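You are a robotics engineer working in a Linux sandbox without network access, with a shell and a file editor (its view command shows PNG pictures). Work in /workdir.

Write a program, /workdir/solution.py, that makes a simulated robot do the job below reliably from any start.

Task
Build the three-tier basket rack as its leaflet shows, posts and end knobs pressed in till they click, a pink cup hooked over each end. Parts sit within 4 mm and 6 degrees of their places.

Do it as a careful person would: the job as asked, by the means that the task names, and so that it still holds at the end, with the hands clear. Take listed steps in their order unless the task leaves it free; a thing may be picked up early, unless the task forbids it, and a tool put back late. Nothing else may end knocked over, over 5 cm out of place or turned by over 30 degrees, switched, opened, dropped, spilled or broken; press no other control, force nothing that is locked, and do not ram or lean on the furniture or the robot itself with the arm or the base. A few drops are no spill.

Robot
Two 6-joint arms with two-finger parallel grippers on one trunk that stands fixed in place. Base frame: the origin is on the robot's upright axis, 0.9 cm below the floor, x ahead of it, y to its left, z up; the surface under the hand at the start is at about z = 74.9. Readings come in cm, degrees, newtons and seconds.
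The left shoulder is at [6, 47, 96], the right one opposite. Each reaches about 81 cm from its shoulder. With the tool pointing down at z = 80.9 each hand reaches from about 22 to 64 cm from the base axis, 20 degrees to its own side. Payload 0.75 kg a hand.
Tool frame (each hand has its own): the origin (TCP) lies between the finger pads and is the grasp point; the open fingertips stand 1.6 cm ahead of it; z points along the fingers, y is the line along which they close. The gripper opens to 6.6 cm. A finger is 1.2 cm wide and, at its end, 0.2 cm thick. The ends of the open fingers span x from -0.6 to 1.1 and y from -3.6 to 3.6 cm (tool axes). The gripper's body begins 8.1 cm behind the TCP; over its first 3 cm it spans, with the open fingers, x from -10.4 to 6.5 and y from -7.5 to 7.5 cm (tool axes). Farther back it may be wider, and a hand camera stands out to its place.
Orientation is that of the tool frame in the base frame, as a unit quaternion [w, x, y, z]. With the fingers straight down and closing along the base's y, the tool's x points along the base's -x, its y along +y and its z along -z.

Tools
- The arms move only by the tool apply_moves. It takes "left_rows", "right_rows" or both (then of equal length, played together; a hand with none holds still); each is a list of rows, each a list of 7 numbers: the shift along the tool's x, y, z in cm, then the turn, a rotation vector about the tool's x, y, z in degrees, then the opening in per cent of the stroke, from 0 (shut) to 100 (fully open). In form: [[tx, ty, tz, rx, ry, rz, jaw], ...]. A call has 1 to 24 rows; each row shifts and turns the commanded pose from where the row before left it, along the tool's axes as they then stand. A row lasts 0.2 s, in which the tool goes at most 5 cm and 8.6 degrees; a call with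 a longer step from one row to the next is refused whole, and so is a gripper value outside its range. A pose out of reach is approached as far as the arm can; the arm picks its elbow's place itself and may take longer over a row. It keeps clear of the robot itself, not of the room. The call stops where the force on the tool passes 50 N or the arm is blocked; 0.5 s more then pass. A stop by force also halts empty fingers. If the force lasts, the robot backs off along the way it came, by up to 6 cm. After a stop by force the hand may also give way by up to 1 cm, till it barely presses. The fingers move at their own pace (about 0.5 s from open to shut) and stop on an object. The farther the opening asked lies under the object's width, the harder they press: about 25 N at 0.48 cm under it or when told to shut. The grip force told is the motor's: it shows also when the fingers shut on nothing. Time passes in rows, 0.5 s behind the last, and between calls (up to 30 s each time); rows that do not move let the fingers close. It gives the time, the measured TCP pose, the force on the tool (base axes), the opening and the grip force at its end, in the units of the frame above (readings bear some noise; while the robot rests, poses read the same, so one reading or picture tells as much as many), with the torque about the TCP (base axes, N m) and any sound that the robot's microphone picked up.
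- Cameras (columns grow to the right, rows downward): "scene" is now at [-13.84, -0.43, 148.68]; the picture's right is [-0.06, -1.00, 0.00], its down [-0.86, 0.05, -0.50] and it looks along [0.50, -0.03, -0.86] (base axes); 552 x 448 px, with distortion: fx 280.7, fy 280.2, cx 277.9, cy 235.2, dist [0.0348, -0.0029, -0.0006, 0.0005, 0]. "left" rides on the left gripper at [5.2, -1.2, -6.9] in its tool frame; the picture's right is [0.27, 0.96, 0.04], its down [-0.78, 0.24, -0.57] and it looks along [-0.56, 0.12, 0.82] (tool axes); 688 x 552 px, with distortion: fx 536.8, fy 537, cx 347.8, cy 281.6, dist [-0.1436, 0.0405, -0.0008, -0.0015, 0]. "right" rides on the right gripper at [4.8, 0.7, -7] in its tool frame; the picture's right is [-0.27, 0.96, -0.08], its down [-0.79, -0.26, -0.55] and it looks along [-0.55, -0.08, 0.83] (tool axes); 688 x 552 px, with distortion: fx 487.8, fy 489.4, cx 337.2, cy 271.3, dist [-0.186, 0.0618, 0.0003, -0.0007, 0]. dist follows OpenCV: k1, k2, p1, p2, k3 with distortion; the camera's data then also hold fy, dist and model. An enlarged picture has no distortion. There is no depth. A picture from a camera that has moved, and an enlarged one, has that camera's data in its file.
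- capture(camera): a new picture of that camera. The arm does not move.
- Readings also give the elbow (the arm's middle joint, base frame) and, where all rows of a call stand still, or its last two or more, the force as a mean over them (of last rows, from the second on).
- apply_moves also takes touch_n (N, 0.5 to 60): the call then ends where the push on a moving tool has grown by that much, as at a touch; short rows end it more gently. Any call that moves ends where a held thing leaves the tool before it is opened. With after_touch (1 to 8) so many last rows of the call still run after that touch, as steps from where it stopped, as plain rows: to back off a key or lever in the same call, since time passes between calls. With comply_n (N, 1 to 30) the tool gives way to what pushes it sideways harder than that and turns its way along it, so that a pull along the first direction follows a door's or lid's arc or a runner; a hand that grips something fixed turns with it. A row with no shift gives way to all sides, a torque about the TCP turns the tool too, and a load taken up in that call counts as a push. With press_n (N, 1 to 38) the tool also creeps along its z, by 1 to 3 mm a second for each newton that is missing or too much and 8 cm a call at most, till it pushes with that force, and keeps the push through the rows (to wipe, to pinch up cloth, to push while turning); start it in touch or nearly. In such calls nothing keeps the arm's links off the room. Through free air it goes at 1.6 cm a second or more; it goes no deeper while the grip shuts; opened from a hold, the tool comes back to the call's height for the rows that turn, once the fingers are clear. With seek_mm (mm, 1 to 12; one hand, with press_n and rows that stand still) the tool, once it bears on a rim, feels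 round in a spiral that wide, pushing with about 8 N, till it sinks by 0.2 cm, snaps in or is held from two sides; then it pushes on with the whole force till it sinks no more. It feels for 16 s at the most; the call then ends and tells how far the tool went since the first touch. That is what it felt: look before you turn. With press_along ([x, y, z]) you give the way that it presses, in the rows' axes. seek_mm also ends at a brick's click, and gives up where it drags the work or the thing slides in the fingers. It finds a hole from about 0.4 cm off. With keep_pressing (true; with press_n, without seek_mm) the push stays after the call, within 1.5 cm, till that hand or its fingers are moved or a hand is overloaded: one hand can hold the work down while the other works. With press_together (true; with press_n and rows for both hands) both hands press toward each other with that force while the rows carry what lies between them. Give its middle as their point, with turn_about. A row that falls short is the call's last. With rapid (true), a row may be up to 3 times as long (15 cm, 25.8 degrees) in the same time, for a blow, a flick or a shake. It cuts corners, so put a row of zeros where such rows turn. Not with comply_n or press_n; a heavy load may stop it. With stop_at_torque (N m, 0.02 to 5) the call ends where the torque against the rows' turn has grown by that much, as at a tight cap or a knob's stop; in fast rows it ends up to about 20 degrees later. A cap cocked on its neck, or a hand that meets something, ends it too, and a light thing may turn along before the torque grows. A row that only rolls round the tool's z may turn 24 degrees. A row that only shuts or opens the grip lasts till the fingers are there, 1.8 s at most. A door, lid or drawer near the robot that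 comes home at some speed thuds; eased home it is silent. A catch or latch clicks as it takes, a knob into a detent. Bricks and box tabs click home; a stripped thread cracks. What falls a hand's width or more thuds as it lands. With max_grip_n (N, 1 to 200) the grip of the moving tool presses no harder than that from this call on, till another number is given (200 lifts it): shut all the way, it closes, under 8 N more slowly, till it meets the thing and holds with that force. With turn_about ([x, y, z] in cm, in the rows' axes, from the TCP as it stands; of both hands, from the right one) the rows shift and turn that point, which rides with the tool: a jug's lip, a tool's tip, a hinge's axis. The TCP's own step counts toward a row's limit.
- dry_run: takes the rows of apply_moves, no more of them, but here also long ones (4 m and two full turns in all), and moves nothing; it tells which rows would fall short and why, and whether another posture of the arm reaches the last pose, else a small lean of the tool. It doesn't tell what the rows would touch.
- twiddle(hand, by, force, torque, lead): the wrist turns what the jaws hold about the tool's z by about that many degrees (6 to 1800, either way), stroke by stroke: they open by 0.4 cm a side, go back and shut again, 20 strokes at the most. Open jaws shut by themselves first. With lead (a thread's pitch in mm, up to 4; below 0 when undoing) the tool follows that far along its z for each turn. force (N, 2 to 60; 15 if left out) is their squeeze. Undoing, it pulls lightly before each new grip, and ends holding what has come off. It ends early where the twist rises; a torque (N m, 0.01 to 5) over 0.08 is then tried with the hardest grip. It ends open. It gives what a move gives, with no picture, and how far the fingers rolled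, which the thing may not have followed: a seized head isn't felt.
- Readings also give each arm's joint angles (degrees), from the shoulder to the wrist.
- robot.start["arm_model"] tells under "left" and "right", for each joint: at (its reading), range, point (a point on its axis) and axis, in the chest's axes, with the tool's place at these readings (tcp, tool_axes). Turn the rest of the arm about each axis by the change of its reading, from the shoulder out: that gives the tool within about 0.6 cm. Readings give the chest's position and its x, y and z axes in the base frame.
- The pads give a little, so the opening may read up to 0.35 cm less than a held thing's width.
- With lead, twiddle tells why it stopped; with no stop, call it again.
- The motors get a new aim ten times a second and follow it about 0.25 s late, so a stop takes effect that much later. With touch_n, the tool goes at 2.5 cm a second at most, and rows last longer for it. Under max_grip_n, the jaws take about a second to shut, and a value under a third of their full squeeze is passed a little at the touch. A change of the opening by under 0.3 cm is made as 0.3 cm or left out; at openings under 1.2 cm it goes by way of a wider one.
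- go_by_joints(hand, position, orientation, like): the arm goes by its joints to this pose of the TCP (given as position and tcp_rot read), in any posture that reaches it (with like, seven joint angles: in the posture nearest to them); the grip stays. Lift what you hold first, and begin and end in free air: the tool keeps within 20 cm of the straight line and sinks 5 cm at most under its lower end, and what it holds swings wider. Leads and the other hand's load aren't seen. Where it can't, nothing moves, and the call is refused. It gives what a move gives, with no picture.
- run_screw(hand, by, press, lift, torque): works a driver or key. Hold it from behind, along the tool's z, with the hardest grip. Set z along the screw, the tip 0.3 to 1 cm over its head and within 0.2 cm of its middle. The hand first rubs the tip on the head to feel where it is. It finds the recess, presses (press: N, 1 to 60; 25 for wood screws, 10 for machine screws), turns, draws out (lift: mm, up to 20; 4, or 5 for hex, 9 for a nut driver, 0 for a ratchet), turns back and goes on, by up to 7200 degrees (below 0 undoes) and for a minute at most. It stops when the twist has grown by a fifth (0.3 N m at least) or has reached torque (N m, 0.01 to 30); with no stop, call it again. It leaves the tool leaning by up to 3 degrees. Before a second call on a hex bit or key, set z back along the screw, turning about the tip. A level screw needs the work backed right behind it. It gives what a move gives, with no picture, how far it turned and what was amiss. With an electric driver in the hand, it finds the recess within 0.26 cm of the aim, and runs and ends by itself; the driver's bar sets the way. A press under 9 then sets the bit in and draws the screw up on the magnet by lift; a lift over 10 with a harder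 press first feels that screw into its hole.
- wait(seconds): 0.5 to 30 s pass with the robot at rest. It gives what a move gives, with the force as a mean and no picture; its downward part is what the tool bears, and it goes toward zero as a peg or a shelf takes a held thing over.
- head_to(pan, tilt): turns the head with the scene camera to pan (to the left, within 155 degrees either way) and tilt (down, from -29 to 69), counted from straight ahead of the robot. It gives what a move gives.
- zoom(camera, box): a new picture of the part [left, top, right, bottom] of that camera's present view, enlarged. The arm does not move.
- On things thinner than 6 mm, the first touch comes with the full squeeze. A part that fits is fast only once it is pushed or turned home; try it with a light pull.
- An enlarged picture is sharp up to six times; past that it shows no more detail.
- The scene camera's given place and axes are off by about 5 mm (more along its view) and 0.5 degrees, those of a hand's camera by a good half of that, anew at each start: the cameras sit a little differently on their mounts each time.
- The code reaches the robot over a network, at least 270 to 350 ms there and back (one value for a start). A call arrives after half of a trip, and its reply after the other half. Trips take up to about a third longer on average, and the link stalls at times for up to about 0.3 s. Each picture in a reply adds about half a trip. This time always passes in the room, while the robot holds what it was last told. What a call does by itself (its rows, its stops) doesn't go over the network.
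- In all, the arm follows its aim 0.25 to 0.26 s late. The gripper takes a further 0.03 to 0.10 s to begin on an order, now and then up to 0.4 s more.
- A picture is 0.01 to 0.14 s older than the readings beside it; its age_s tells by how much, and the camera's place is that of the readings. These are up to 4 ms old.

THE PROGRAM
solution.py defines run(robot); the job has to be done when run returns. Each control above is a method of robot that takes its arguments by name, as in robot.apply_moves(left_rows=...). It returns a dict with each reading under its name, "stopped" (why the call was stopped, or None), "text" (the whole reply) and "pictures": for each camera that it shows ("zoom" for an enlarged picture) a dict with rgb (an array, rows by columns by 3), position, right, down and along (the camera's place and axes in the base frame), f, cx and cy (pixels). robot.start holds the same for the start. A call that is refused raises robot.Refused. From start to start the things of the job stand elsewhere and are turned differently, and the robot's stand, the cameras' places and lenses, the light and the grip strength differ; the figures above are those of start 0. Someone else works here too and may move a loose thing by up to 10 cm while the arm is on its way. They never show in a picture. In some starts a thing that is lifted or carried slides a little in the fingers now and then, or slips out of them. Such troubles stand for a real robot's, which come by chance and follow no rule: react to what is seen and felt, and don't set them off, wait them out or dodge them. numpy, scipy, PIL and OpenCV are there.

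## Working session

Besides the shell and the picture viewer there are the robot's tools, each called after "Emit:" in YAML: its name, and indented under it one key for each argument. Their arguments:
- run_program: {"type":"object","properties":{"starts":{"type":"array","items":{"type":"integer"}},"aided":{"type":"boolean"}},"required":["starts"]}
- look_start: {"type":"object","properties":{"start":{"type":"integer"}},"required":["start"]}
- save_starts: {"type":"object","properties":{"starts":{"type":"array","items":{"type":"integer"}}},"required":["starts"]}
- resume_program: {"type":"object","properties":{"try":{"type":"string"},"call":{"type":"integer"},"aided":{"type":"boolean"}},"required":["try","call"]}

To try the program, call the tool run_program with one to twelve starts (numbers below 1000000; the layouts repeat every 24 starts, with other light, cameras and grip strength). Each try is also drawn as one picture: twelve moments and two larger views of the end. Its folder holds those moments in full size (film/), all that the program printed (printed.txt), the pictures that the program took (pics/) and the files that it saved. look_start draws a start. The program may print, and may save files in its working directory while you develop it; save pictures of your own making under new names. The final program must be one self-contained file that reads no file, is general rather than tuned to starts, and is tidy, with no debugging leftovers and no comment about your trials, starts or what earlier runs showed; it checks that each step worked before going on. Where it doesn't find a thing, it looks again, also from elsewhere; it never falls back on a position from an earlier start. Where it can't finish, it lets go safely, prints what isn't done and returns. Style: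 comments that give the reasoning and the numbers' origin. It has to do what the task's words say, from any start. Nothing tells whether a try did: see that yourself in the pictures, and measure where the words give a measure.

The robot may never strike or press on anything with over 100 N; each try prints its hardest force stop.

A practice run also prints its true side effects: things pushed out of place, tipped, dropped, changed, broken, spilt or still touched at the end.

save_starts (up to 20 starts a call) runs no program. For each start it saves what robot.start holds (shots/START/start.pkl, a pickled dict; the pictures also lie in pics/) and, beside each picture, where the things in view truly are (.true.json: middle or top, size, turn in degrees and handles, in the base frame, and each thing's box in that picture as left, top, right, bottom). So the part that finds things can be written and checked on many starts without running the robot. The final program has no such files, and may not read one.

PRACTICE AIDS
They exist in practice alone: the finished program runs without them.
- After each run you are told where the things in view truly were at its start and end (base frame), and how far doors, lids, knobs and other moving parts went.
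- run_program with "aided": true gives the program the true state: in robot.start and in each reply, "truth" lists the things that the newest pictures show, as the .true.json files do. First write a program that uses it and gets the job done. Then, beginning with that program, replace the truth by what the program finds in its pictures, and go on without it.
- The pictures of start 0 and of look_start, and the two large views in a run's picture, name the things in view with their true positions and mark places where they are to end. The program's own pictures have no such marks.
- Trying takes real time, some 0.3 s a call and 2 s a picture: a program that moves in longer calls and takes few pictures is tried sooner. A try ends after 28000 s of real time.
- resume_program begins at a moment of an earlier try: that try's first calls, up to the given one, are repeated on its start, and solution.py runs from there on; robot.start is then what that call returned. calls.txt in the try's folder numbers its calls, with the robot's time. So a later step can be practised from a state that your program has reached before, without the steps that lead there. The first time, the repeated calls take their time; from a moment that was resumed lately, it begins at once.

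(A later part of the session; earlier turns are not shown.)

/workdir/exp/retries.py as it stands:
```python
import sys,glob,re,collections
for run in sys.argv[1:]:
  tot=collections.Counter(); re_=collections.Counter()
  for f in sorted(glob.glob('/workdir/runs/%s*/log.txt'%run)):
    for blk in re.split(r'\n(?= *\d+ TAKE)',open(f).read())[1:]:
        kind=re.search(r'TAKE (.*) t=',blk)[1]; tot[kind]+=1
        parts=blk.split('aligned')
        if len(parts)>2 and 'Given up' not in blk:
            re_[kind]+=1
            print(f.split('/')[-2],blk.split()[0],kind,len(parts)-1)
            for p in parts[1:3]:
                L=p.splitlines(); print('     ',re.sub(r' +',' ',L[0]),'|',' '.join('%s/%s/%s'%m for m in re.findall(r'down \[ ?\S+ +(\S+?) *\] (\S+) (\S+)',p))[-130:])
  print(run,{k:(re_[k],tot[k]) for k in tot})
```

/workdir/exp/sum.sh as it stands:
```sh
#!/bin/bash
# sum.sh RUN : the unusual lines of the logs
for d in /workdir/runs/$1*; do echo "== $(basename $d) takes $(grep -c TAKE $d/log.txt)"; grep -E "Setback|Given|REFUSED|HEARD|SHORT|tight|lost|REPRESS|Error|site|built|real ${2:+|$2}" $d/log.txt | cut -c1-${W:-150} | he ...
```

Emit:
run_program:
  starts: [14,17,31,28,24,25,27,33,34,38,40,45]

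```text
start 14: the program ran to its end; ended at 2006 s after 1050 calls; force stops 0; side effects: none; picture: runs/021_start14/film.png
truly, at the start (base frame, cm): purple rack basket middle [54.7, 1.7, 77.6], turned -83.0 degrees; green rack basket middle [58.7, 29.2, 77.2], turned 95.0 degrees; blue rack basket middle [64.9, -25.2, 77.2], turned 95.0 degrees; yellow divider middle [41.1, -21.8, 77.7], turned 104.0 degrees; yellow divider middle [44.7, -21.0, 77.7], turned 104.0 degrees; yellow divider middle [48.3, -20.1, 77.7], turned -76.0 degrees; yellow divider middle [51.9, -19.2, 77.7], turned 104.0 degrees; pink hanging cup middle [44.8, -37.0, 78.0], turned -7.0 degrees; pink hanging cup middle [52.1, -34.7, 78.0], turned -178.0 degrees; long white post middle [45.3, 26.9, 80.4], turned 42.0 degrees; short grey post middle [47.3, 16.4, 79.3], turned -176.0 degrees; white end knob middle [36.0, 9.7, 76.4], turned 101.0 degrees; long white post middle [41.1, 20.6, 80.4], turned 42.0 degrees; short grey post middle [46.3, 21.6, 79.3], turned 99.0 degrees; white end knob middle [40.6, -3.8, 77.1], turned 116.0 degrees; long white post middle [44.3, 32.1, 80.4], turned 21.0 degrees
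truly, at the end (base frame, cm): purple rack basket middle [27.0, -5.2, 76.6], turned -86.0 degrees; green rack basket middle [27.0, -5.2, 88.4], turned 94.0 degrees; blue rack basket middle [27.0, -5.1, 97.4], turned 94.0 degrees; yellow divider middle [26.8, -1.9, 77.4], turned 4.0 degrees; yellow divider middle [26.8, -1.8, 88.7], turned 4.0 degrees; yellow divider middle [27.2, -8.6, 77.4], turned -176.0 degrees; yellow divider middle [27.2, -8.5, 88.7], turned 4.0 degrees; pink hanging cup middle [26.2, 7.4, 96.9], turned -86.0 degrees; pink hanging cup middle [27.8, -17.7, 96.9], turned 94.0 degrees; long white post middle [19.1, 4.6, 82.7], turned -96.0 degrees; short grey post middle [19.1, 4.6, 92.9], turned 156.0 degrees; white end knob middle [33.5, 5.6, 99.8], turned -2.0 degrees; long white post middle [20.6, -16.0, 82.7], turned -121.0 degrees; short grey post middle [20.5, -15.9, 92.9], turned -50.0 degrees; white end knob middle [34.9, -14.9, 99.8], turned -120.0 degrees; white end knob middle [20.5, -15.9, 99.8], turned 19.0 degrees
)]
1049    seated True [-0.    0.02  0.06  0.07  0.03 -0.  ] [(1.0, 78)]
1049 The rack is built.
1050 real 2629 cpu 333

start 17: the program ran to its end; ended at 1831 s after 987 calls; force stops 0; side effects: none; picture: runs/021_start17/film.png
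truly, at the start (base frame, cm): purple rack basket middle [51.9, -3.1, 76.9], turned -90.0 degrees; green rack basket middle [69.0, -40.3, 76.5], turned -150.0 degrees; blue rack basket middle [60.4, 24.0, 76.5], turned 90.0 degrees; yellow divider middle [40.4, -24.3, 77.0], turned 93.0 degrees; yellow divider middle [43.8, -24.1, 77.0], turned 93.0 degrees; yellow divider middle [47.2, -23.9, 77.0], turned 93.0 degrees; yellow divider middle [50.6, -23.7, 77.0], turned 93.0 degrees; pink hanging cup middle [41.3, -36.1, 77.2], turned -178.0 degrees; pink hanging cup middle [48.5, -37.2, 77.2], turned 178.0 degrees; long white post middle [43.7, 13.6, 79.5], turned -141.0 degrees; short grey post middle [46.2, 24.3, 78.4], turned -13.0 degrees; white end knob middle [33.3, 5.3, 74.9], turned 157.0 degrees; long white post middle [42.6, 18.4, 79.5], turned -76.0 degrees; short grey post middle [41.4, 23.2, 78.4], turned -27.0 degrees; white end knob middle [40.1, -3.0, 76.4], turned 155.0 degrees; long white post middle [47.4, 19.5, 79.5], turned 113.0 degrees
truly, at the end (base frame, cm): purple rack basket middle [26.6, 1.4, 76.0], turned -88.0 degrees; green rack basket middle [26.5, 1.5, 86.8], turned -88.0 degrees; blue rack basket middle [26.5, 1.5, 95.1], turned 92.0 degrees; yellow divider middle [26.7, -1.7, 76.6], turned 2.0 degrees; yellow divider middle [26.5, 4.6, 76.6], turned -178.0 degrees; yellow divider middle [26.5, 4.6, 87.0], turned -178.0 degrees; yellow divider middle [26.6, -1.6, 87.0], turned 2.0 degrees; pink hanging cup middle [26.2, 13.1, 94.6], turned -88.0 degrees; pink hanging cup middle [26.9, -10.0, 94.6], turned 92.0 degrees; long white post middle [20.2, -8.2, 81.6], turned 146.0 degrees; short grey post middle [19.6, 10.7,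 90.9], turned -46.0 degrees; white end knob middle [32.8, 11.2, 97.3], turned 88.0 degrees; long white post middle [19.6, 10.7, 81.6], turned -50.0 degrees; white end knob middle [19.6, 10.8, 97.3], turned 19.0 degrees; white end knob middle [33.4, -7.7, 97.3], turned 31.0 degrees; short grey post middle [20.2, -8.2, 90.9], turned -151.0 degrees
)]
 986    seated True [-0.   -0.01  0.04 -0.04  0.02 -0.  ] [(1.0, 72)]
 986 The rack is built.
 987 real 2431 cpu 309

start 31: the program ran to its end; ended at 1790 s after 974 calls; force stops 0; side effects: none; picture: runs/021_start31/film.png
truly, at the start (base frame, cm): purple rack basket middle [52.2, -2.7, 77.5], turned -81.0 degrees; green rack basket middle [67.9, -33.1, 77.1], turned 109.0 degrees; blue rack basket middle [60.4, 22.6, 77.1], turned -89.0 degrees; yellow divider middle [40.5, -25.9, 77.6], turned 94.0 degrees; yellow divider middle [43.9, -25.7, 77.6], turned 94.0 degrees; yellow divider middle [48.3, -24.0, 77.6], turned 93.0 degrees; yellow divider middle [50.7, -25.2, 77.6], turned 94.0 degrees; pink hanging cup middle [40.6, -37.9, 77.8], turned -108.0 degrees; pink hanging cup middle [50.1, -39.0, 77.8], turned 42.0 degrees; long white post middle [40.7, 24.1, 80.0], turned -100.0 degrees; short grey post middle [41.9, 14.4, 79.0], turned 93.0 degrees; white end knob middle [32.9, 5.1, 75.4], turned -167.0 degrees; long white post middle [41.3, 19.3, 80.0], turned -83.0 degrees; short grey post middle [46.2, 19.9, 79.0], turned 10.0 degrees; white end knob middle [40.5, -8.0, 77.0], turned -6.0 degrees; long white post middle [46.8, 15.0, 80.0], turned -62.0 degrees
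truly, at the end (base frame, cm): purple rack basket middle [27.4, 0.7, 76.5], turned -90.0 degrees; green rack basket middle [27.4, 0.7, 87.3], turned -90.0 degrees; blue rack basket middle [27.4, 0.7, 95.6], turned -90.0 degrees; yellow divider middle [27.4, 3.8, 77.2], turned -180.0 degrees; yellow divider middle [27.4, 3.9, 87.6], turned -180.0 degrees; yellow divider middle [27.4, -2.4, 77.2], turned 0.0 degrees; yellow divider middle [27.4, -2.4, 87.6], turned 0.0 degrees; pink hanging cup middle [27.3, 12.2, 95.1], turned -90.0 degrees; pink hanging cup middle [27.5, -10.8, 95.1], turned 90.0 degrees; long white post middle [20.8, 10.1, 82.1], turned -51.0 degrees; short grey post middle [20.8, 10.1, 91.5], turned 47.0 degrees; white end knob middle [33.9, 10.2, 97.8], turned -107.0 degrees; long white post middle [20.9, -8.8, 82.1], turned 2.0 degrees; white end knob middle [20.9, -8.8, 97.8], turned 57.0 degrees; short grey post middle [20.9, -8.8, 91.5], turned 131.0 degrees; white end knob middle [34.1, -8.7, 97.8], turned -80.0 degrees
)]
 973    seated True [ 0.01  0.01  0.05  0.02 -0.03  0.  ] [(1.0, 72)]
 973 The rack is built.
 974 real 2494 cpu 305

start 28: the program ran to its end; ended at 1859 s after 972 calls; force stops 0; side effects: none; picture: runs/021_start28/film.png
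truly, at the start (base frame, cm): purple rack basket middle [59.7, -6.9, 77.3], turned -91.0 degrees; green rack basket middle [68.1, -43.2, 76.9], turned 96.0 degrees; blue rack basket middle [68.4, 18.7, 76.9], turned -89.0 degrees; yellow divider middle [55.1, -27.1, 77.4], turned -93.0 degrees; yellow divider middle [52.9, -26.8, 77.4], turned -92.0 degrees; yellow divider middle [49.1, -26.7, 77.4], turned -92.0 degrees; yellow divider middle [46.8, -25.6, 77.4], turned -93.0 degrees; pink hanging cup middle [45.1, -39.6, 77.7], turned 178.0 degrees; pink hanging cup middle [53.1, -40.6, 77.7], turned -3.0 degrees; long white post middle [49.2, 16.5, 80.1], turned 156.0 degrees; short grey post middle [48.7, 21.9, 79.0], turned -111.0 degrees; white end knob middle [47.5, 6.0, 76.0], turned 87.0 degrees; long white post middle [55.1, 11.6, 80.1], turned -171.0 degrees; short grey post middle [53.7, 27.8, 79.0], turned -98.0 degrees; white end knob middle [46.6, -9.2, 76.8], turned 170.0 degrees; long white post middle [49.7, 11.1, 80.1], turned 162.0 degrees
truly, at the end (base frame, cm): purple rack basket middle [30.1, 1.8, 76.4], turned -90.0 degrees; green rack basket middle [30.1, 1.9, 88.3], turned 90.0 degrees; blue rack basket middle [30.1, 1.9, 97.5], turned -90.0 degrees; yellow divider middle [30.1, 5.3, 77.1], turned 180.0 degrees; yellow divider middle [30.0, -1.5, 88.6], turned 180.0 degrees; yellow divider middle [30.1, 5.3, 88.6], turned 0.0 degrees; yellow divider middle [30.1, -1.6, 77.1], turned 180.0 degrees; pink hanging cup middle [29.7, -10.8, 96.9], turned 90.0 degrees; pink hanging cup middle [30.2, 14.7, 96.9], turned -90.0 degrees; long white post middle [22.8, 12.3, 82.5], turned 135.0 degrees; short grey post middle [22.8, -8.6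, 92.9], turned 170.0 degrees; white end knob middle [37.4, 12.4, 99.9], turned 50.0 degrees; white end knob middle [37.4, -8.5, 99.9], turned 91.0 degrees; white end knob middle [22.7, -8.5, 99.9], turned -130.0 degrees; long white post middle [22.8, -8.6, 82.5], turned -78.0 degrees; short grey post middle [22.8, 12.3, 92.9], turned 31.0 degrees
)]
 971    seated True [ 0.01  0.02  0.07  0.01 -0.03 -0.  ] [(1.0, 86)]
 971 The rack is built.
 972 real 2455 cpu 296

start 24: the program ran to its end; ended at 2109 s after 1080 calls; force stops 0; side effects: none; picture: runs/021_start24/film.png
truly, at the start (base frame, cm): purple rack basket middle [53.5, -0.3, 78.2], turned -76.0 degrees; green rack basket middle [59.8, 29.5, 77.8], turned -92.0 degrees; blue rack basket middle [64.6, -26.1, 77.8], turned 93.0 degrees; yellow divider middle [42.4, -21.7, 78.2], turned 95.0 degrees; yellow divider middle [44.4, -21.8, 78.2], turned 95.0 degrees; yellow divider middle [47.9, -23.7, 78.2], turned 98.0 degrees; yellow divider middle [52.6, -20.8, 78.2], turned -85.0 degrees; pink hanging cup middle [41.7, -35.7, 78.5], turned -148.0 degrees; pink hanging cup middle [51.9, -36.6, 78.5], turned -165.0 degrees; long white post middle [42.3, 18.8, 80.7], turned 73.0 degrees; short grey post middle [41.3, 28.7, 79.7], turned 44.0 degrees; white end knob middle [27.5, 17.1, 76.1], turned -69.0 degrees; long white post middle [46.2, 29.2, 80.7], turned -49.0 degrees; short grey post middle [46.7, 24.2, 79.7], turned 114.0 degrees; white end knob middle [41.5, -3.9, 77.7], turned 73.0 degrees; long white post middle [47.2, 19.3, 80.7], turned 102.0 degrees
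truly, at the end (base frame, cm): purple rack basket middle [27.7, 1.1, 77.2], turned -89.0 degrees; green rack basket middle [27.7, 1.1, 88.0], turned -89.0 degrees; blue rack basket middle [27.7, 1.1, 96.4], turned 91.0 degrees; yellow divider middle [27.8, -2.0, 88.3], turned 1.0 degrees; yellow divider middle [27.6, 4.2, 77.8], turned -179.0 degrees; yellow divider middle [27.8, -2.0, 77.8], turned 1.0 degrees; yellow divider middle [27.6, 4.3, 88.3], turned -179.0 degrees; pink hanging cup middle [27.5, 12.7, 95.9], turned -89.0 degrees; pink hanging cup middle [27.9, -10.5, 95.9], turned 91.0 degrees; long white post middle [21.2, -8.5, 82.8], turned 23.0 degrees; white end knob middle [34.2, 10.7, 98.6], turned 128.0 degrees; long white post middle [20.9, 10.5, 82.8], turned -46.0 degrees; short grey post middle [21.2, -8.5, 92.2], turned 35.0 degrees; white end knob middle [34.5, -8.3, 98.6], turned -65.0 degrees; short grey post middle [20.9, 10.5, 92.2], turned 95.0 degrees; white end knob middle [20.9, 10.5, 98.6], turned -122.0 degrees
)]
1079    seated True [-0.01  0.02  0.05  0.04  0.02  0.  ] [(1.0, 72)]
1079 The rack is built.
1080 real 2711 cpu 318

start 25: the program ran to its end; ended at 1798 s after 979 calls; force stops 0; side effects: none; picture: runs/021_start25/film.png
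truly, at the start (base frame, cm): purple rack basket middle [56.6, 0.9, 77.8], turned -83.0 degrees; green rack basket middle [60.5, 26.2, 77.4], turned 89.0 degrees; blue rack basket middle [74.9, -28.4, 77.4], turned -58.0 degrees; yellow divider middle [44.7, -20.1, 77.9], turned -83.0 degrees; yellow divider middle [46.9, -19.0, 77.9], turned 97.0 degrees; yellow divider middle [50.4, -19.7, 77.9], turned 103.0 degrees; yellow divider middle [55.2, -18.8, 77.9], turned 97.0 degrees; pink hanging cup middle [44.8, -35.4, 78.2], turned -13.0 degrees; pink hanging cup middle [58.2, -33.8, 78.2], turned -62.0 degrees; long white post middle [42.6, 16.1, 80.5], turned -63.0 degrees; short grey post middle [47.7, 16.3, 79.4], turned -166.0 degrees; white end knob middle [41.3, 11.4, 76.6], turned -99.0 degrees; long white post middle [46.9, 31.6, 80.5], turned -1.0 degrees; short grey post middle [47.4, 21.4, 79.4], turned -80.0 degrees; white end knob middle [44.2, 1.4, 77.3], turned -15.0 degrees; long white post middle [42.1, 26.3, 80.5], turned 166.0 degrees
truly, at the end (base frame, cm): purple rack basket middle [28.9, 1.2, 76.9], turned -86.0 degrees; green rack basket middle [28.9, 1.2, 88.1], turned 94.0 degrees; blue rack basket middle [74.9, -28.2, 77.4], turned -59.0 degrees; yellow divider middle [29.1, -2.0, 88.4], turned -176.0 degrees; yellow divider middle [28.7, 4.5, 77.5], turned 4.0 degrees; yellow divider middle [29.1, -2.0, 77.5], turned 4.0 degrees; yellow divider middle [28.6, 4.4, 88.4], turned 4.0 degrees; pink hanging cup middle [44.8, -35.4, 78.2], turned -13.0 degrees; pink hanging cup middle [58.2, -33.8, 78.2], turned -62.0 degrees; short grey post middle [22.8, -9.2, 92.4], turned 136.0 degrees; white end knob middle [25.4, 33.2, 75.7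], turned -104.0 degrees; short grey post middle [36.5, -8.1, 92.4], turned -24.0 degrees; white end knob middle [31.0, 33.6, 76.2], turned -150.0 degrees; long white post middle [22.8, -9.1, 82.7], turned 129.0 degrees; short grey post middle [21.3, 10.4, 92.4], turned -76.0 degrees; white end knob middle [34.5, -29.3, 76.2], turned 170.0 degrees
iven up, since there is no clear way for the right arm. Not fitted: blue (1), cup (2), knob (4).
 979 real 2314 cpu 257

start 27: the program ran to its end; ended at 1990 s after 1044 calls; force stops 0; side effects: none; picture: runs/021_start27/film.png
truly, at the start (base frame, cm): purple rack basket middle [55.7, -7.2, 76.4], turned -98.0 degrees; green rack basket middle [64.2, 17.5, 76.1], turned 79.0 degrees; blue rack basket middle [72.7, -37.9, 76.0], turned 43.0 degrees; yellow divider middle [42.9, -25.7, 76.5], turned 87.0 degrees; yellow divider middle [44.7, -26.2, 76.5], turned 90.0 degrees; yellow divider middle [49.6, -26.5, 76.5], turned 89.0 degrees; yellow divider middle [51.5, -26.2, 76.5], turned 90.0 degrees; pink hanging cup middle [42.5, -38.6, 76.8], turned -179.0 degrees; pink hanging cup middle [51.7, -38.3, 76.8], turned 178.0 degrees; long white post middle [49.9, 27.9, 79.0], turned 91.0 degrees; short grey post middle [45.0, 22.8, 78.0], turned -33.0 degrees; white end knob middle [30.2, 12.0, 74.4], turned 136.0 degrees; long white post middle [44.9, 27.8, 79.0], turned 92.0 degrees; short grey post middle [50.1, 18.0, 78.0], turned -89.0 degrees; white end knob middle [42.0, -7.2, 76.0], turned 88.0 degrees; long white post middle [50.0, 22.9, 79.0], turned -86.0 degrees
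truly, at the end (base frame, cm): purple rack basket middle [28.5, 2.1, 75.5], turned -90.0 degrees; green rack basket middle [28.5, 2.0, 86.4], turned 90.0 degrees; blue rack basket middle [28.5, 2.0, 94.7], turned 90.0 degrees; yellow divider middle [28.5, 5.2, 76.2], turned 0.0 degrees; yellow divider middle [28.5, 5.2, 86.6], turned 180.0 degrees; yellow divider middle [28.4, -1.0, 76.2], turned 0.0 degrees; yellow divider middle [28.5, -1.1, 86.6], turned 0.0 degrees; pink hanging cup middle [28.6, 13.7, 94.2], turned -90.0 degrees; pink hanging cup middle [28.4, -9.6, 94.2], turned 90.0 degrees; long white post middle [21.8, -7.4, 81.1], turned 20.0 degrees; short grey post middle [21.8, -7.4, 90.6], turned -83.0 degrees; white end knob middle [21.9, 11.6, 96.9], turned -173.0 degrees; long white post middle [21.9, 11.6, 81.1], turned 91.0 degrees; white end knob middle [21.7, -7.4, 96.9], turned -159.0 degrees; short grey post middle [21.9, 11.6, 90.6], turned -156.0 degrees; white end knob middle [35.1, -7.5, 96.9], turned -111.0 degrees
)]
1043    seated True [-0.01 -0.    0.04 -0.04 -0.04 -0.  ] [(1.0, 72)]
1043 The rack is built.
1044 real 2684 cpu 340

start 33: the program ran to its end; ended at 1129 s after 496 calls; force stops 0; side effects: none; picture: runs/021_start33/film.png
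truly, at the start (base frame, cm): purple rack basket middle [53.7, -2.8, 76.9], turned -91.0 degrees; green rack basket middle [64.9, -40.5, 76.5], turned -85.0 degrees; blue rack basket middle [63.0, 22.3, 76.5], turned 86.0 degrees; yellow divider middle [46.9, -17.7, 77.0], turned -21.0 degrees; yellow divider middle [44.5, -19.6, 77.0], turned -19.0 degrees; yellow divider middle [44.2, -24.8, 77.0], turned -21.0 degrees; yellow divider middle [42.9, -28.4, 77.0], turned 159.0 degrees; pink hanging cup middle [39.6, -37.8, 77.3], turned -174.0 degrees; pink hanging cup middle [47.8, -37.4, 77.3], turned 8.0 degrees; long white post middle [40.8, 16.4, 79.7], turned 94.0 degrees; short grey post middle [46.2, 15.1, 78.6], turned -93.0 degrees; white end knob middle [40.6, -10.5, 76.4], turned 8.0 degrees; long white post middle [42.1, 21.7, 79.7], turned -144.0 degrees; short grey post middle [47.5, 20.5, 78.6], turned -103.0 degrees; white end knob middle [40.7, -5.2, 76.4], turned 139.0 degrees; long white post middle [48.7, 25.8, 79.7], turned -73.0 degrees
truly, at the end (base frame, cm): purple rack basket middle [27.8, 1.8, 75.9], turned -92.0 degrees; green rack basket middle [64.9, -40.5, 76.5], turned -85.0 degrees; blue rack basket middle [63.0, 22.3, 76.5], turned 86.0 degrees; yellow divider middle [46.6, -18.0, 77.0], turned -20.0 degrees; yellow divider middle [27.7, -1.7, 76.6], turned -1.0 degrees; yellow divider middle [44.0, -25.2, 77.0], turned -20.0 degrees; yellow divider middle [27.9, 5.3, 76.6], turned 178.0 degrees; pink hanging cup middle [39.6, -37.8, 77.3], turned -174.0 degrees; pink hanging cup middle [47.8, -37.4, 77.3], turned 8.0 degrees; long white post middle [40.8, 16.4, 79.7], turned 95.0 degrees; short grey post middle [46.2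, 15.1, 78.6], turned -93.0 degrees; white end knob middle [40.4, -10.7, 76.4], turned 9.0 degrees; long white post middle [35.5, 12.2, 82.1], turned -163.0 degrees; short grey post middle [47.4, 20.5, 78.6], turned -103.0 degrees; white end knob middle [31.8, -29.4, 75.2], turned 123.0 degrees; long white post middle [48.6, 25.9, 79.7], turned -73.0 degrees
 Not fitted: green (1), blue (1), cup (2), divider (2), long post (3), short post (4), knob (4).
 496 real 1814 cpu 378

start 34: the program ran to its end; ended at 2067 s after 1048 calls; force stops 0; side effects: none; picture: runs/021_start34/film.png
truly, at the start (base frame, cm): purple rack basket middle [53.9, -0.3, 77.6], turned -86.0 degrees; green rack basket middle [70.4, -26.3, 77.2], turned 7.0 degrees; blue rack basket middle [59.7, 26.1, 77.2], turned 97.0 degrees; yellow divider middle [53.2, -20.3, 77.7], turned -87.0 degrees; yellow divider middle [49.5, -20.5, 77.7], turned -87.0 degrees; yellow divider middle [47.2, -20.8, 77.7], turned -92.0 degrees; yellow divider middle [42.1, -20.9, 77.7], turned 93.0 degrees; pink hanging cup middle [44.4, -34.5, 78.0], turned -176.0 degrees; pink hanging cup middle [52.1, -34.4, 78.0], turned 173.0 degrees; long white post middle [42.3, 14.8, 80.4], turned 0.0 degrees; short grey post middle [41.1, 37.5, 76.2], turned -144.0 degrees; white end knob middle [33.7, 8.6, 76.0], turned -173.0 degrees; long white post middle [46.6, 31.2, 80.4], turned -4.0 degrees; short grey post middle [41.9, 20.2, 79.2], turned -178.0 degrees; white end knob middle [41.6, -4.3, 77.1], turned -80.0 degrees; long white post middle [41.6, 25.5, 80.4], turned -81.0 degrees
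truly, at the end (base frame, cm): purple rack basket middle [27.3, 0.5, 76.7], turned -89.0 degrees; green rack basket middle [27.3, 0.5, 88.4], turned 91.0 degrees; blue rack basket middle [27.2, 0.5, 97.4], turned 91.0 degrees; yellow divider middle [27.2, 3.9, 88.7], turned -179.0 degrees; yellow divider middle [27.3, -2.9, 88.7], turned -179.0 degrees; yellow divider middle [27.4, -2.9, 77.4], turned -179.0 degrees; yellow divider middle [27.3, 3.9, 77.4], turned -179.0 degrees; pink hanging cup middle [27.0, 13.0, 96.9], turned -89.0 degrees; pink hanging cup middle [27.3, -12.1, 96.9], turned 91.0 degrees; short grey post middle [19.9, 10.6, 92.9], turned -162.0 degrees; white end knob middle [34.6, -9.7, 99.8], turned 45.0 degrees; long white post middle [20.0, 10.6, 82.7], turned 12.0 degrees; white end knob middle [20.2, -9.9, 99.8], turned -133.0 degrees; short grey post middle [20.2, -9.9, 92.9], turned -18.0 degrees; white end knob middle [19.9, 10.7, 99.8], turned 167.0 degrees; long white post middle [20.3, -9.9, 82.7], turned 142.0 degrees
)]
1047    seated True [-0.01  0.02  0.06  0.05  0.02 -0.  ] [(1.0, 78)]
1047 The rack is built.
1048 real 2768 cpu 337

start 38: the program ran to its end; ended at 2001 s after 1003 calls; force stops 0; side effects: none; picture: runs/021_start38/film.png
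truly, at the start (base frame, cm): purple rack basket middle [54.7, 1.7, 77.6], turned -83.0 degrees; green rack basket middle [58.7, 29.2, 77.2], turned 95.0 degrees; blue rack basket middle [64.9, -25.2, 77.2], turned 95.0 degrees; yellow divider middle [41.1, -21.8, 77.7], turned 104.0 degrees; yellow divider middle [44.7, -21.0, 77.7], turned 104.0 degrees; yellow divider middle [48.3, -20.1, 77.7], turned -76.0 degrees; yellow divider middle [51.9, -19.2, 77.7], turned 104.0 degrees; pink hanging cup middle [44.8, -37.0, 78.0], turned -7.0 degrees; pink hanging cup middle [52.1, -34.7, 78.0], turned -178.0 degrees; long white post middle [45.3, 26.9, 80.4], turned 42.0 degrees; short grey post middle [47.3, 16.4, 79.3], turned -176.0 degrees; white end knob middle [36.1, 9.8, 76.4], turned 101.0 degrees; long white post middle [41.1, 20.6, 80.4], turned 42.0 degrees; short grey post middle [46.3, 21.6, 79.3], turned 99.0 degrees; white end knob middle [40.6, -3.8, 77.1], turned 116.0 degrees; long white post middle [44.3, 32.1, 80.4], turned 21.0 degrees
truly, at the end (base frame, cm): purple rack basket middle [27.2, -5.2, 76.6], turned -87.0 degrees; green rack basket middle [27.2, -5.1, 88.4], turned 93.0 degrees; blue rack basket middle [27.2, -5.2, 97.4], turned 93.0 degrees; yellow divider middle [27.3, -8.5, 77.4], turned 3.0 degrees; yellow divider middle [27.1, -1.8, 77.4], turned 3.0 degrees; yellow divider middle [27.0, -1.7, 88.7], turned -177.0 degrees; yellow divider middle [27.3, -8.5, 88.7], turned 3.0 degrees; pink hanging cup middle [26.5, 7.4, 96.9], turned -87.0 degrees; pink hanging cup middle [27.9, -17.7, 96.9], turned 93.0 degrees; long white post middle [19.5, 4.8, 82.7], turned 80.0 degrees; short grey post middle [19.5, 4.8, 92.9],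 turned 136.0 degrees; white end knob middle [20.5, -15.8, 99.8], turned 172.0 degrees; long white post middle [34.9, -15.1, 82.7], turned -124.0 degrees; short grey post middle [20.5, -15.7, 92.9], turned 171.0 degrees; white end knob middle [34.9, -15.1, 99.8], turned 13.0 degrees; long white post middle [20.5, -15.8, 82.7], turned 54.0 degrees
)]
1002    seated True [-0.   -0.01  0.04  0.02 -0.07  0.  ] [(1.0, 79)]
1002 The rack is built.
1003 real 2698 cpu 378

start 40: the program ran to its end; ended at 2143 s after 1132 calls; force stops 0; side effects: none; picture: runs/021_start40/film.png
truly, at the start (base frame, cm): purple rack basket middle [55.3, 1.2, 76.4], turned -84.0 degrees; green rack basket middle [73.9, -29.2, 76.0], turned -122.0 degrees; blue rack basket middle [62.6, 29.2, 76.0], turned -83.0 degrees; yellow divider middle [47.8, -15.5, 76.5], turned 12.0 degrees; yellow divider middle [48.5, -19.0, 76.5], turned 12.0 degrees; yellow divider middle [49.2, -22.5, 76.5], turned 12.0 degrees; yellow divider middle [50.0, -26.1, 76.5], turned -168.0 degrees; pink hanging cup middle [47.3, -33.6, 76.7], turned -177.0 degrees; pink hanging cup middle [55.5, -35.8, 76.7], turned 169.0 degrees; long white post middle [48.7, 22.6, 79.1], turned 29.0 degrees; short grey post middle [44.0, 38.4, 75.1], turned 83.0 degrees; white end knob middle [34.7, 12.2, 74.3], turned 63.0 degrees; long white post middle [43.5, 22.7, 79.1], turned 98.0 degrees; short grey post middle [43.6, 27.9, 78.0], turned 117.0 degrees; white end knob middle [44.3, -3.2, 75.9], turned -141.0 degrees; long white post middle [43.4, 17.5, 79.1], turned 171.0 degrees
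truly, at the end (base frame, cm): purple rack basket middle [28.9, 1.7, 75.4], turned -88.0 degrees; green rack basket middle [28.9, 1.7, 86.9], turned -88.0 degrees; blue rack basket middle [28.9, 1.7, 95.7], turned -88.0 degrees; yellow divider middle [28.7, 5.0, 87.2], turned 2.0 degrees; yellow divider middle [28.8, 5.0, 76.1], turned 2.0 degrees; yellow divider middle [29.0, -1.6, 76.1], turned 2.0 degrees; yellow divider middle [29.0, -1.6, 87.2], turned -178.0 degrees; pink hanging cup middle [28.5, 14.0, 95.2], turned -88.0 degrees; pink hanging cup middle [29.3, -10.5, 95.2], turned 92.0 degrees; long white post middle [36.3, -8.1, 81.4], turned 23.0 degrees; short grey post middle [21.5, 11.5, 91.3], turned 13.0 degrees; white end knob middle [35.5, 12.0, 98.0], turned -145.0 degrees; long white post middle [22.3, -8.6, 81.4], turned 62.0 degrees; white end knob middle [22.2, -8.5, 98.0], turned 79.0 degrees; short grey post middle [22.2, -8.6, 91.3], turned 47.0 degrees; white end knob middle [21.5, 11.5, 98.0], turned 149.0 degrees
)]
1131    seated True [ 0.02  0.01  0.06  0.   -0.06 -0.  ] [(1.0, 76)]
1131 The rack is built.
1132 real 2736 cpu 347

start 45: the program ran to its end; ended at 1874 s after 967 calls; force stops 0; side effects: none; picture: runs/021_start45/film.png
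truly, at the start (base frame, cm): purple rack basket middle [54.8, -6.6, 77.4], turned -95.0 degrees; green rack basket middle [69.9, -38.2, 77.0], turned -61.0 degrees; blue rack basket middle [58.4, 19.6, 77.0], turned -75.0 degrees; yellow divider middle [42.5, -27.9, 77.5], turned 96.0 degrees; yellow divider middle [45.0, -28.7, 77.5], turned 95.0 degrees; yellow divider middle [48.6, -28.4, 77.5], turned 95.0 degrees; yellow divider middle [50.8, -28.4, 77.5], turned 95.0 degrees; pink hanging cup middle [44.2, -43.4, 77.8], turned -167.0 degrees; pink hanging cup middle [52.2, -42.2, 77.8], turned -157.0 degrees; long white post middle [48.7, 8.7, 80.1], turned -87.0 degrees; short grey post middle [43.9, 7.0, 79.0], turned -161.0 degrees; white end knob middle [43.0, -16.9, 76.9], turned 109.0 degrees; long white post middle [42.2, 11.8, 80.1], turned 69.0 degrees; short grey post middle [45.2, 18.3, 79.0], turned 22.0 degrees; white end knob middle [42.0, -12.0, 76.9], turned 128.0 degrees; long white post middle [43.5, 23.2, 80.1], turned 136.0 degrees
truly, at the end (base frame, cm): purple rack basket middle [27.5, 0.2, 76.5], turned -88.0 degrees; green rack basket middle [27.5, 0.2, 87.7], turned 92.0 degrees; blue rack basket middle [27.5, 0.3, 96.4], turned -88.0 degrees; yellow divider middle [27.6, -3.0, 77.2], turned 2.0 degrees; yellow divider middle [27.5, 3.5, 88.0], turned -178.0 degrees; yellow divider middle [27.6, -3.0, 88.0], turned 2.0 degrees; yellow divider middle [27.4, 3.4, 77.2], turned -178.0 degrees; pink hanging cup middle [27.1, 12.3, 95.8], turned -88.0 degrees; pink hanging cup middle [27.8, -11.8, 95.8], turned 92.0 degrees; short grey post middle [20.3, 9.9, 92.0], turned 106.0 degrees; white end knob middle [34.7, -9.4, 98.6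], turned 113.0 degrees; long white post middle [20.3, 9.8, 82.3], turned 116.0 degrees; white end knob middle [21.0, -9.8, 98.6], turned -111.0 degrees; long white post middle [20.9, -9.8, 82.3], turned 72.0 degrees; white end knob middle [20.4, 9.9, 98.6], turned -55.0 degrees; short grey post middle [21.0, -9.8, 92.0], turned -86.0 degrees
)]
 966    seated True [ 0.01 -0.01  0.06 -0.03 -0.03  0.  ] [(1.0, 75)]
 966 The rack is built.
 967 real 2590 cpu 332
```

```bash
cd /workdir; W=125 N=12 exp/sum.sh 021 2>&1 | grep -v "site \[\|real \|is built"; python3 exp/retries.py 021
```

```text
== 021_start14 takes 25
 762    tight route -1.42 [2.02, 4]
== 021_start17 takes 24
== 021_start24 takes 28
 727    tight route -1.88 [2.58, 4]
 888 Setback: the knob is not seen in the fingers
 923    lost knob [ 32.95 -29.25  75.86]
 923 Setback: the knob is not where it was
== 021_start25 takes 25
 740    tight route -2.5 [1.67, -4.99]
 740 Setback: there is no clear way for the right arm
 781    tight route -2.5 [1.23, -4.99]
 781 Setback: there is no clear way for the right arm
 814 Setback: the fingers missed the blue
 841    tight route -2.5 [1.03, -4.96]
 841 Setback: there is no clear way for the right arm
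 874 Setback: the fingers missed the blue
 900    tight route -2.5 [0.79, -4.97]
 900 Setback: there is no clear way for the right arm
 935 Setback: the fingers missed the blue
== 021_start27 takes 26
 343    lost long post [43.36 17.29 79.24]
 343 Setback: the long post is not where it was
 757    tight route -1.01 [3.79, 4]
== 021_start28 takes 24
 691    tight route -1.23 [0.67, 4]
== 021_start31 takes 25
== 021_start33 takes 8
 382 Setback: the long post did not click
 399 Setback: the long post did not click
 415 Setback: the long post did not click
 431 Setback: the long post did not click
 447 Setback: the long post did not click
 463 Setback: the long post did not click
 479 Setback: the long post did not click
 495 Setback: the long post did not click
 495 Given up, since the long post did not click. Not fitted: green (1), blue (1), cup (2), divider (2), long post (3), short
== 021_start34 takes 26
 812    tight route -0.91 [4, 4]
== 021_start38 takes 25
 702    tight route -1.44 [1.92, 4]
== 021_start40 takes 28
 206 Setback: the fingers do not get round the short post
 249    lost short post [31.77 28.08 76.49]
 771 Setback: no short post is to be seen
== 021_start45 takes 23
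 635    tight route -0.63 [0.51, 4]
021_start25 326 long post 2
       4 [0.06 1.44] 0.53 [-3.1 12.6 1.4] | 1.34/-0.54/3.8 1.34/-0.99/14.0
       3 [0.06 1.79] 0.16 [-0.1 0.3 3.6] | 1.34/0.01/1.5 1.02/-0.12/2.1 0.55/-0.1/2.4 0.17/-0.12/1.5
021_start28 547 short post 2
       2 [0.08 1.62] 1.98 [ 12.7 -13.3 1.5] | 1.57/0.15/-2.2 1.41/-0.27/7.8
       6 [0.12 1.15] 1.48 [ 10. -12. 2.3] | 0.74/0.29/-2.2 0.55/-0.36/-3.0 0.36/-0.58/1.9 0.18/-0.71/5.1
021 {'knob': (0, 77), 'purple': (0, 12), 'divider': (0, 46), 'long post': (1, 47), 'green': (0, 11), 'short post': (1, 46), 'blue': (0, 18), 'cup': (0, 30)}
```

```bash
cd /workdir && grep -h "TAKE cup" runs/021_start28/log.txt | cut -c1-150;  exp/lg 021_start28 840 975 "down|press |cal |at pick|shut|lifted|seen " | cut -c1-150 | tail -42
```

```text
 879 TAKE cup t=1692.3 right cost 0.10 open 1.5 tilt 0 [ 44.38 -39.53  77.67] -> [ 29.07 -11.35  99.42] [ 11.  28. 103.  -0.  48. -77.]
 910 TAKE cup t=1744.8 right cost 0.17 open 2.2 tilt 16 [ 52.56 -40.58  77.53] -> [ 28.65   2.04 101.1 ] [  2.  31.  99.  21.  50. -99.]
 937 TAKE cup t=1794.6 left cost 0.19 open 2.2 tilt 8 [29.08  2.1  98.52] -> [29.09 15.25 99.42] [-65.  22.  69.  -3.  81.  26.]
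 897 held [-0.09 -0.34 -0.33 -0.58 0.09 1.11] [(1.0, 39), (0.71, 214)]
 897 rack [-0. 0. 0.03] [(0.75, 313)]
 899 aligned 2 [0.1 2.08] 0.62 [-1.8 -4.4 3.2]
 905 held [-0.01 -0.11 -0.15 -0.53 0.51 0.14] [(0.93, 43), (0.71, 171)]
 905 held [0.19 0.6 0.65 1.18 -0.63 -0.29] [(0.65, 51), (0.83, 181)]
 905 held [-0.05 -0.19 1.27 -0.7 0.74 0.17] [(0.78, 51), (0.7, 172)]
 905 rack [0.15 -0.05 0.09] [(0.8, 273)]
 905 centre -0.04 0.01
 910 rack [0.01 -0.01 0.09] [(0.75, 291)]
 910 seated True [-0.09 0.27 -0.22 -0.11 -1.3 -0.28] [(0.58, 95), (0.94, 235)]
 910 TAKE cup t=1744.8 right cost 0.17 open 2.2 tilt 16 [52.56 -40.58 77.53] -> [28.65 2.04 101.1] [2. 31. 99. 21. 50. -99.]
 926 held [-0.1 0.02 -0. 0.47 -1.07 0.33] [(0.69, 91), (0.92, 129)]
 926 rack [-0.01 0.03 -0.23] [(0.78, 18), (0.73, 224)]
 928 aligned 1 [0.24 0.5] 2.8 [9.8 22.5 5.]
 937 rack [0. -0.02 -0.02] [(0.77, 69), (0.69, 234)]
 937 seated False [0.02 0.06 -0.01 0.29 -0.09 -0.16] [(0.97, 158), (0.92, 179)]
 937 TAKE cup t=1794.6 left cost 0.19 open 2.2 tilt 8 [29.08 2.1 98.52] -> [29.09 15.25 99.42] [-65. 22. 69. -3. 81. 26.]
 953 held [0.09 -0.17 0.05 0.17 0.11 0.21] [(0.73, 42), (0.86, 227)]
 953 rack [-0. -0.01 0.17] [(0.76, 289)]
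 956 held [0.01 0.07 -0.04 -0.04 0.1 0.03] [(0.73, 41), (0.94, 192)]
 956 rack [-0.01 -0.01 0.04] [(0.71, 289)]
 958 aligned 2 [0.09 1.86] 0.29 [-0.9 1.8 3.]
 963 held [-0.01 -0.01 0.02 0.03 -0.06 -0.08] [(0.73, 41), (0.96, 185)]
 963 rack [0.01 0. -0.02] [(0.81, 255)]
 963 centre 0.03 0.19
 968 rack [0.01 0. 0.] [(0.78, 265)]
 968 seated True [-0.04 0.05 0.01 0.08 -2.47 0.1] [(0.79, 162), (0.97, 227)]
 970 rack [-0. 0.01 -0.] [(0.77, 265)]
 971 rack [0.01 -0.01 -0.02] [(0.78, 265)]
 971 seated True [-0.1 0.24 -0.23 0.03 -1.78 -0.05] [(0.96, 244)]
 971 rack [-0. -0. 0.] [(0.78, 265)]
 971 seated True [-0.07 0.06 -0.01 -0.1 -2.31 0.21] [(0.98, 227)]
 971 rack [0. -0. -0.] [(0.78, 265)]
 971 seated True [0.01 0.02 0.07 0.08 -0.03 -0.] [(1.0, 79)]
 971 rack [0. -0. 0.] [(0.78, 265)]
 971 seated True [-0. 0. 0.04 -0.01 -0.02 0.] [(1.0, 79)]
 971 rack [0. -0. 0.] [(0.78, 265)]
 971 seated True [-0. 0.01 0.04 0.01 -0.03 0.] [(1.0, 80)]
 971 rack [-0. -0. -0.] [(0.78, 265)]
 971 seated True [0.01 0.02 0.07 0.01 -0.03 -0.] [(1.0, 86)]
 971 The rack is built.
 972 real 2455 cpu 296
```

```bash
cd /workdir && ls && wc -l src/*.py && ls runs 2>/dev/null | tail -20; ls -d */ 
```

```text
bak
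exp
mk
mont.py
pics
runs
shots
show.py
solution.py
src
start0
   182 src/10_geometry.py
   276 src/20_shapes.py
   373 src/30_vision.py
   260 src/40_arm.py
   228 src/45_finding.py
   513 src/50_bench.py
   422 src/60_handling.py
   362 src/70_building.py
  2616 total
020_start21
020_start22
020_start23
020_start26
020_start28
020_start31
020_start35
020_start44
021_start14
021_start17
021_start24
021_start25
021_start27
021_start28
021_start31
021_start33
021_start34
021_start38
021_start40
021_start45
bak/
exp/
pics/
runs/
shots/
src/
start0/
```

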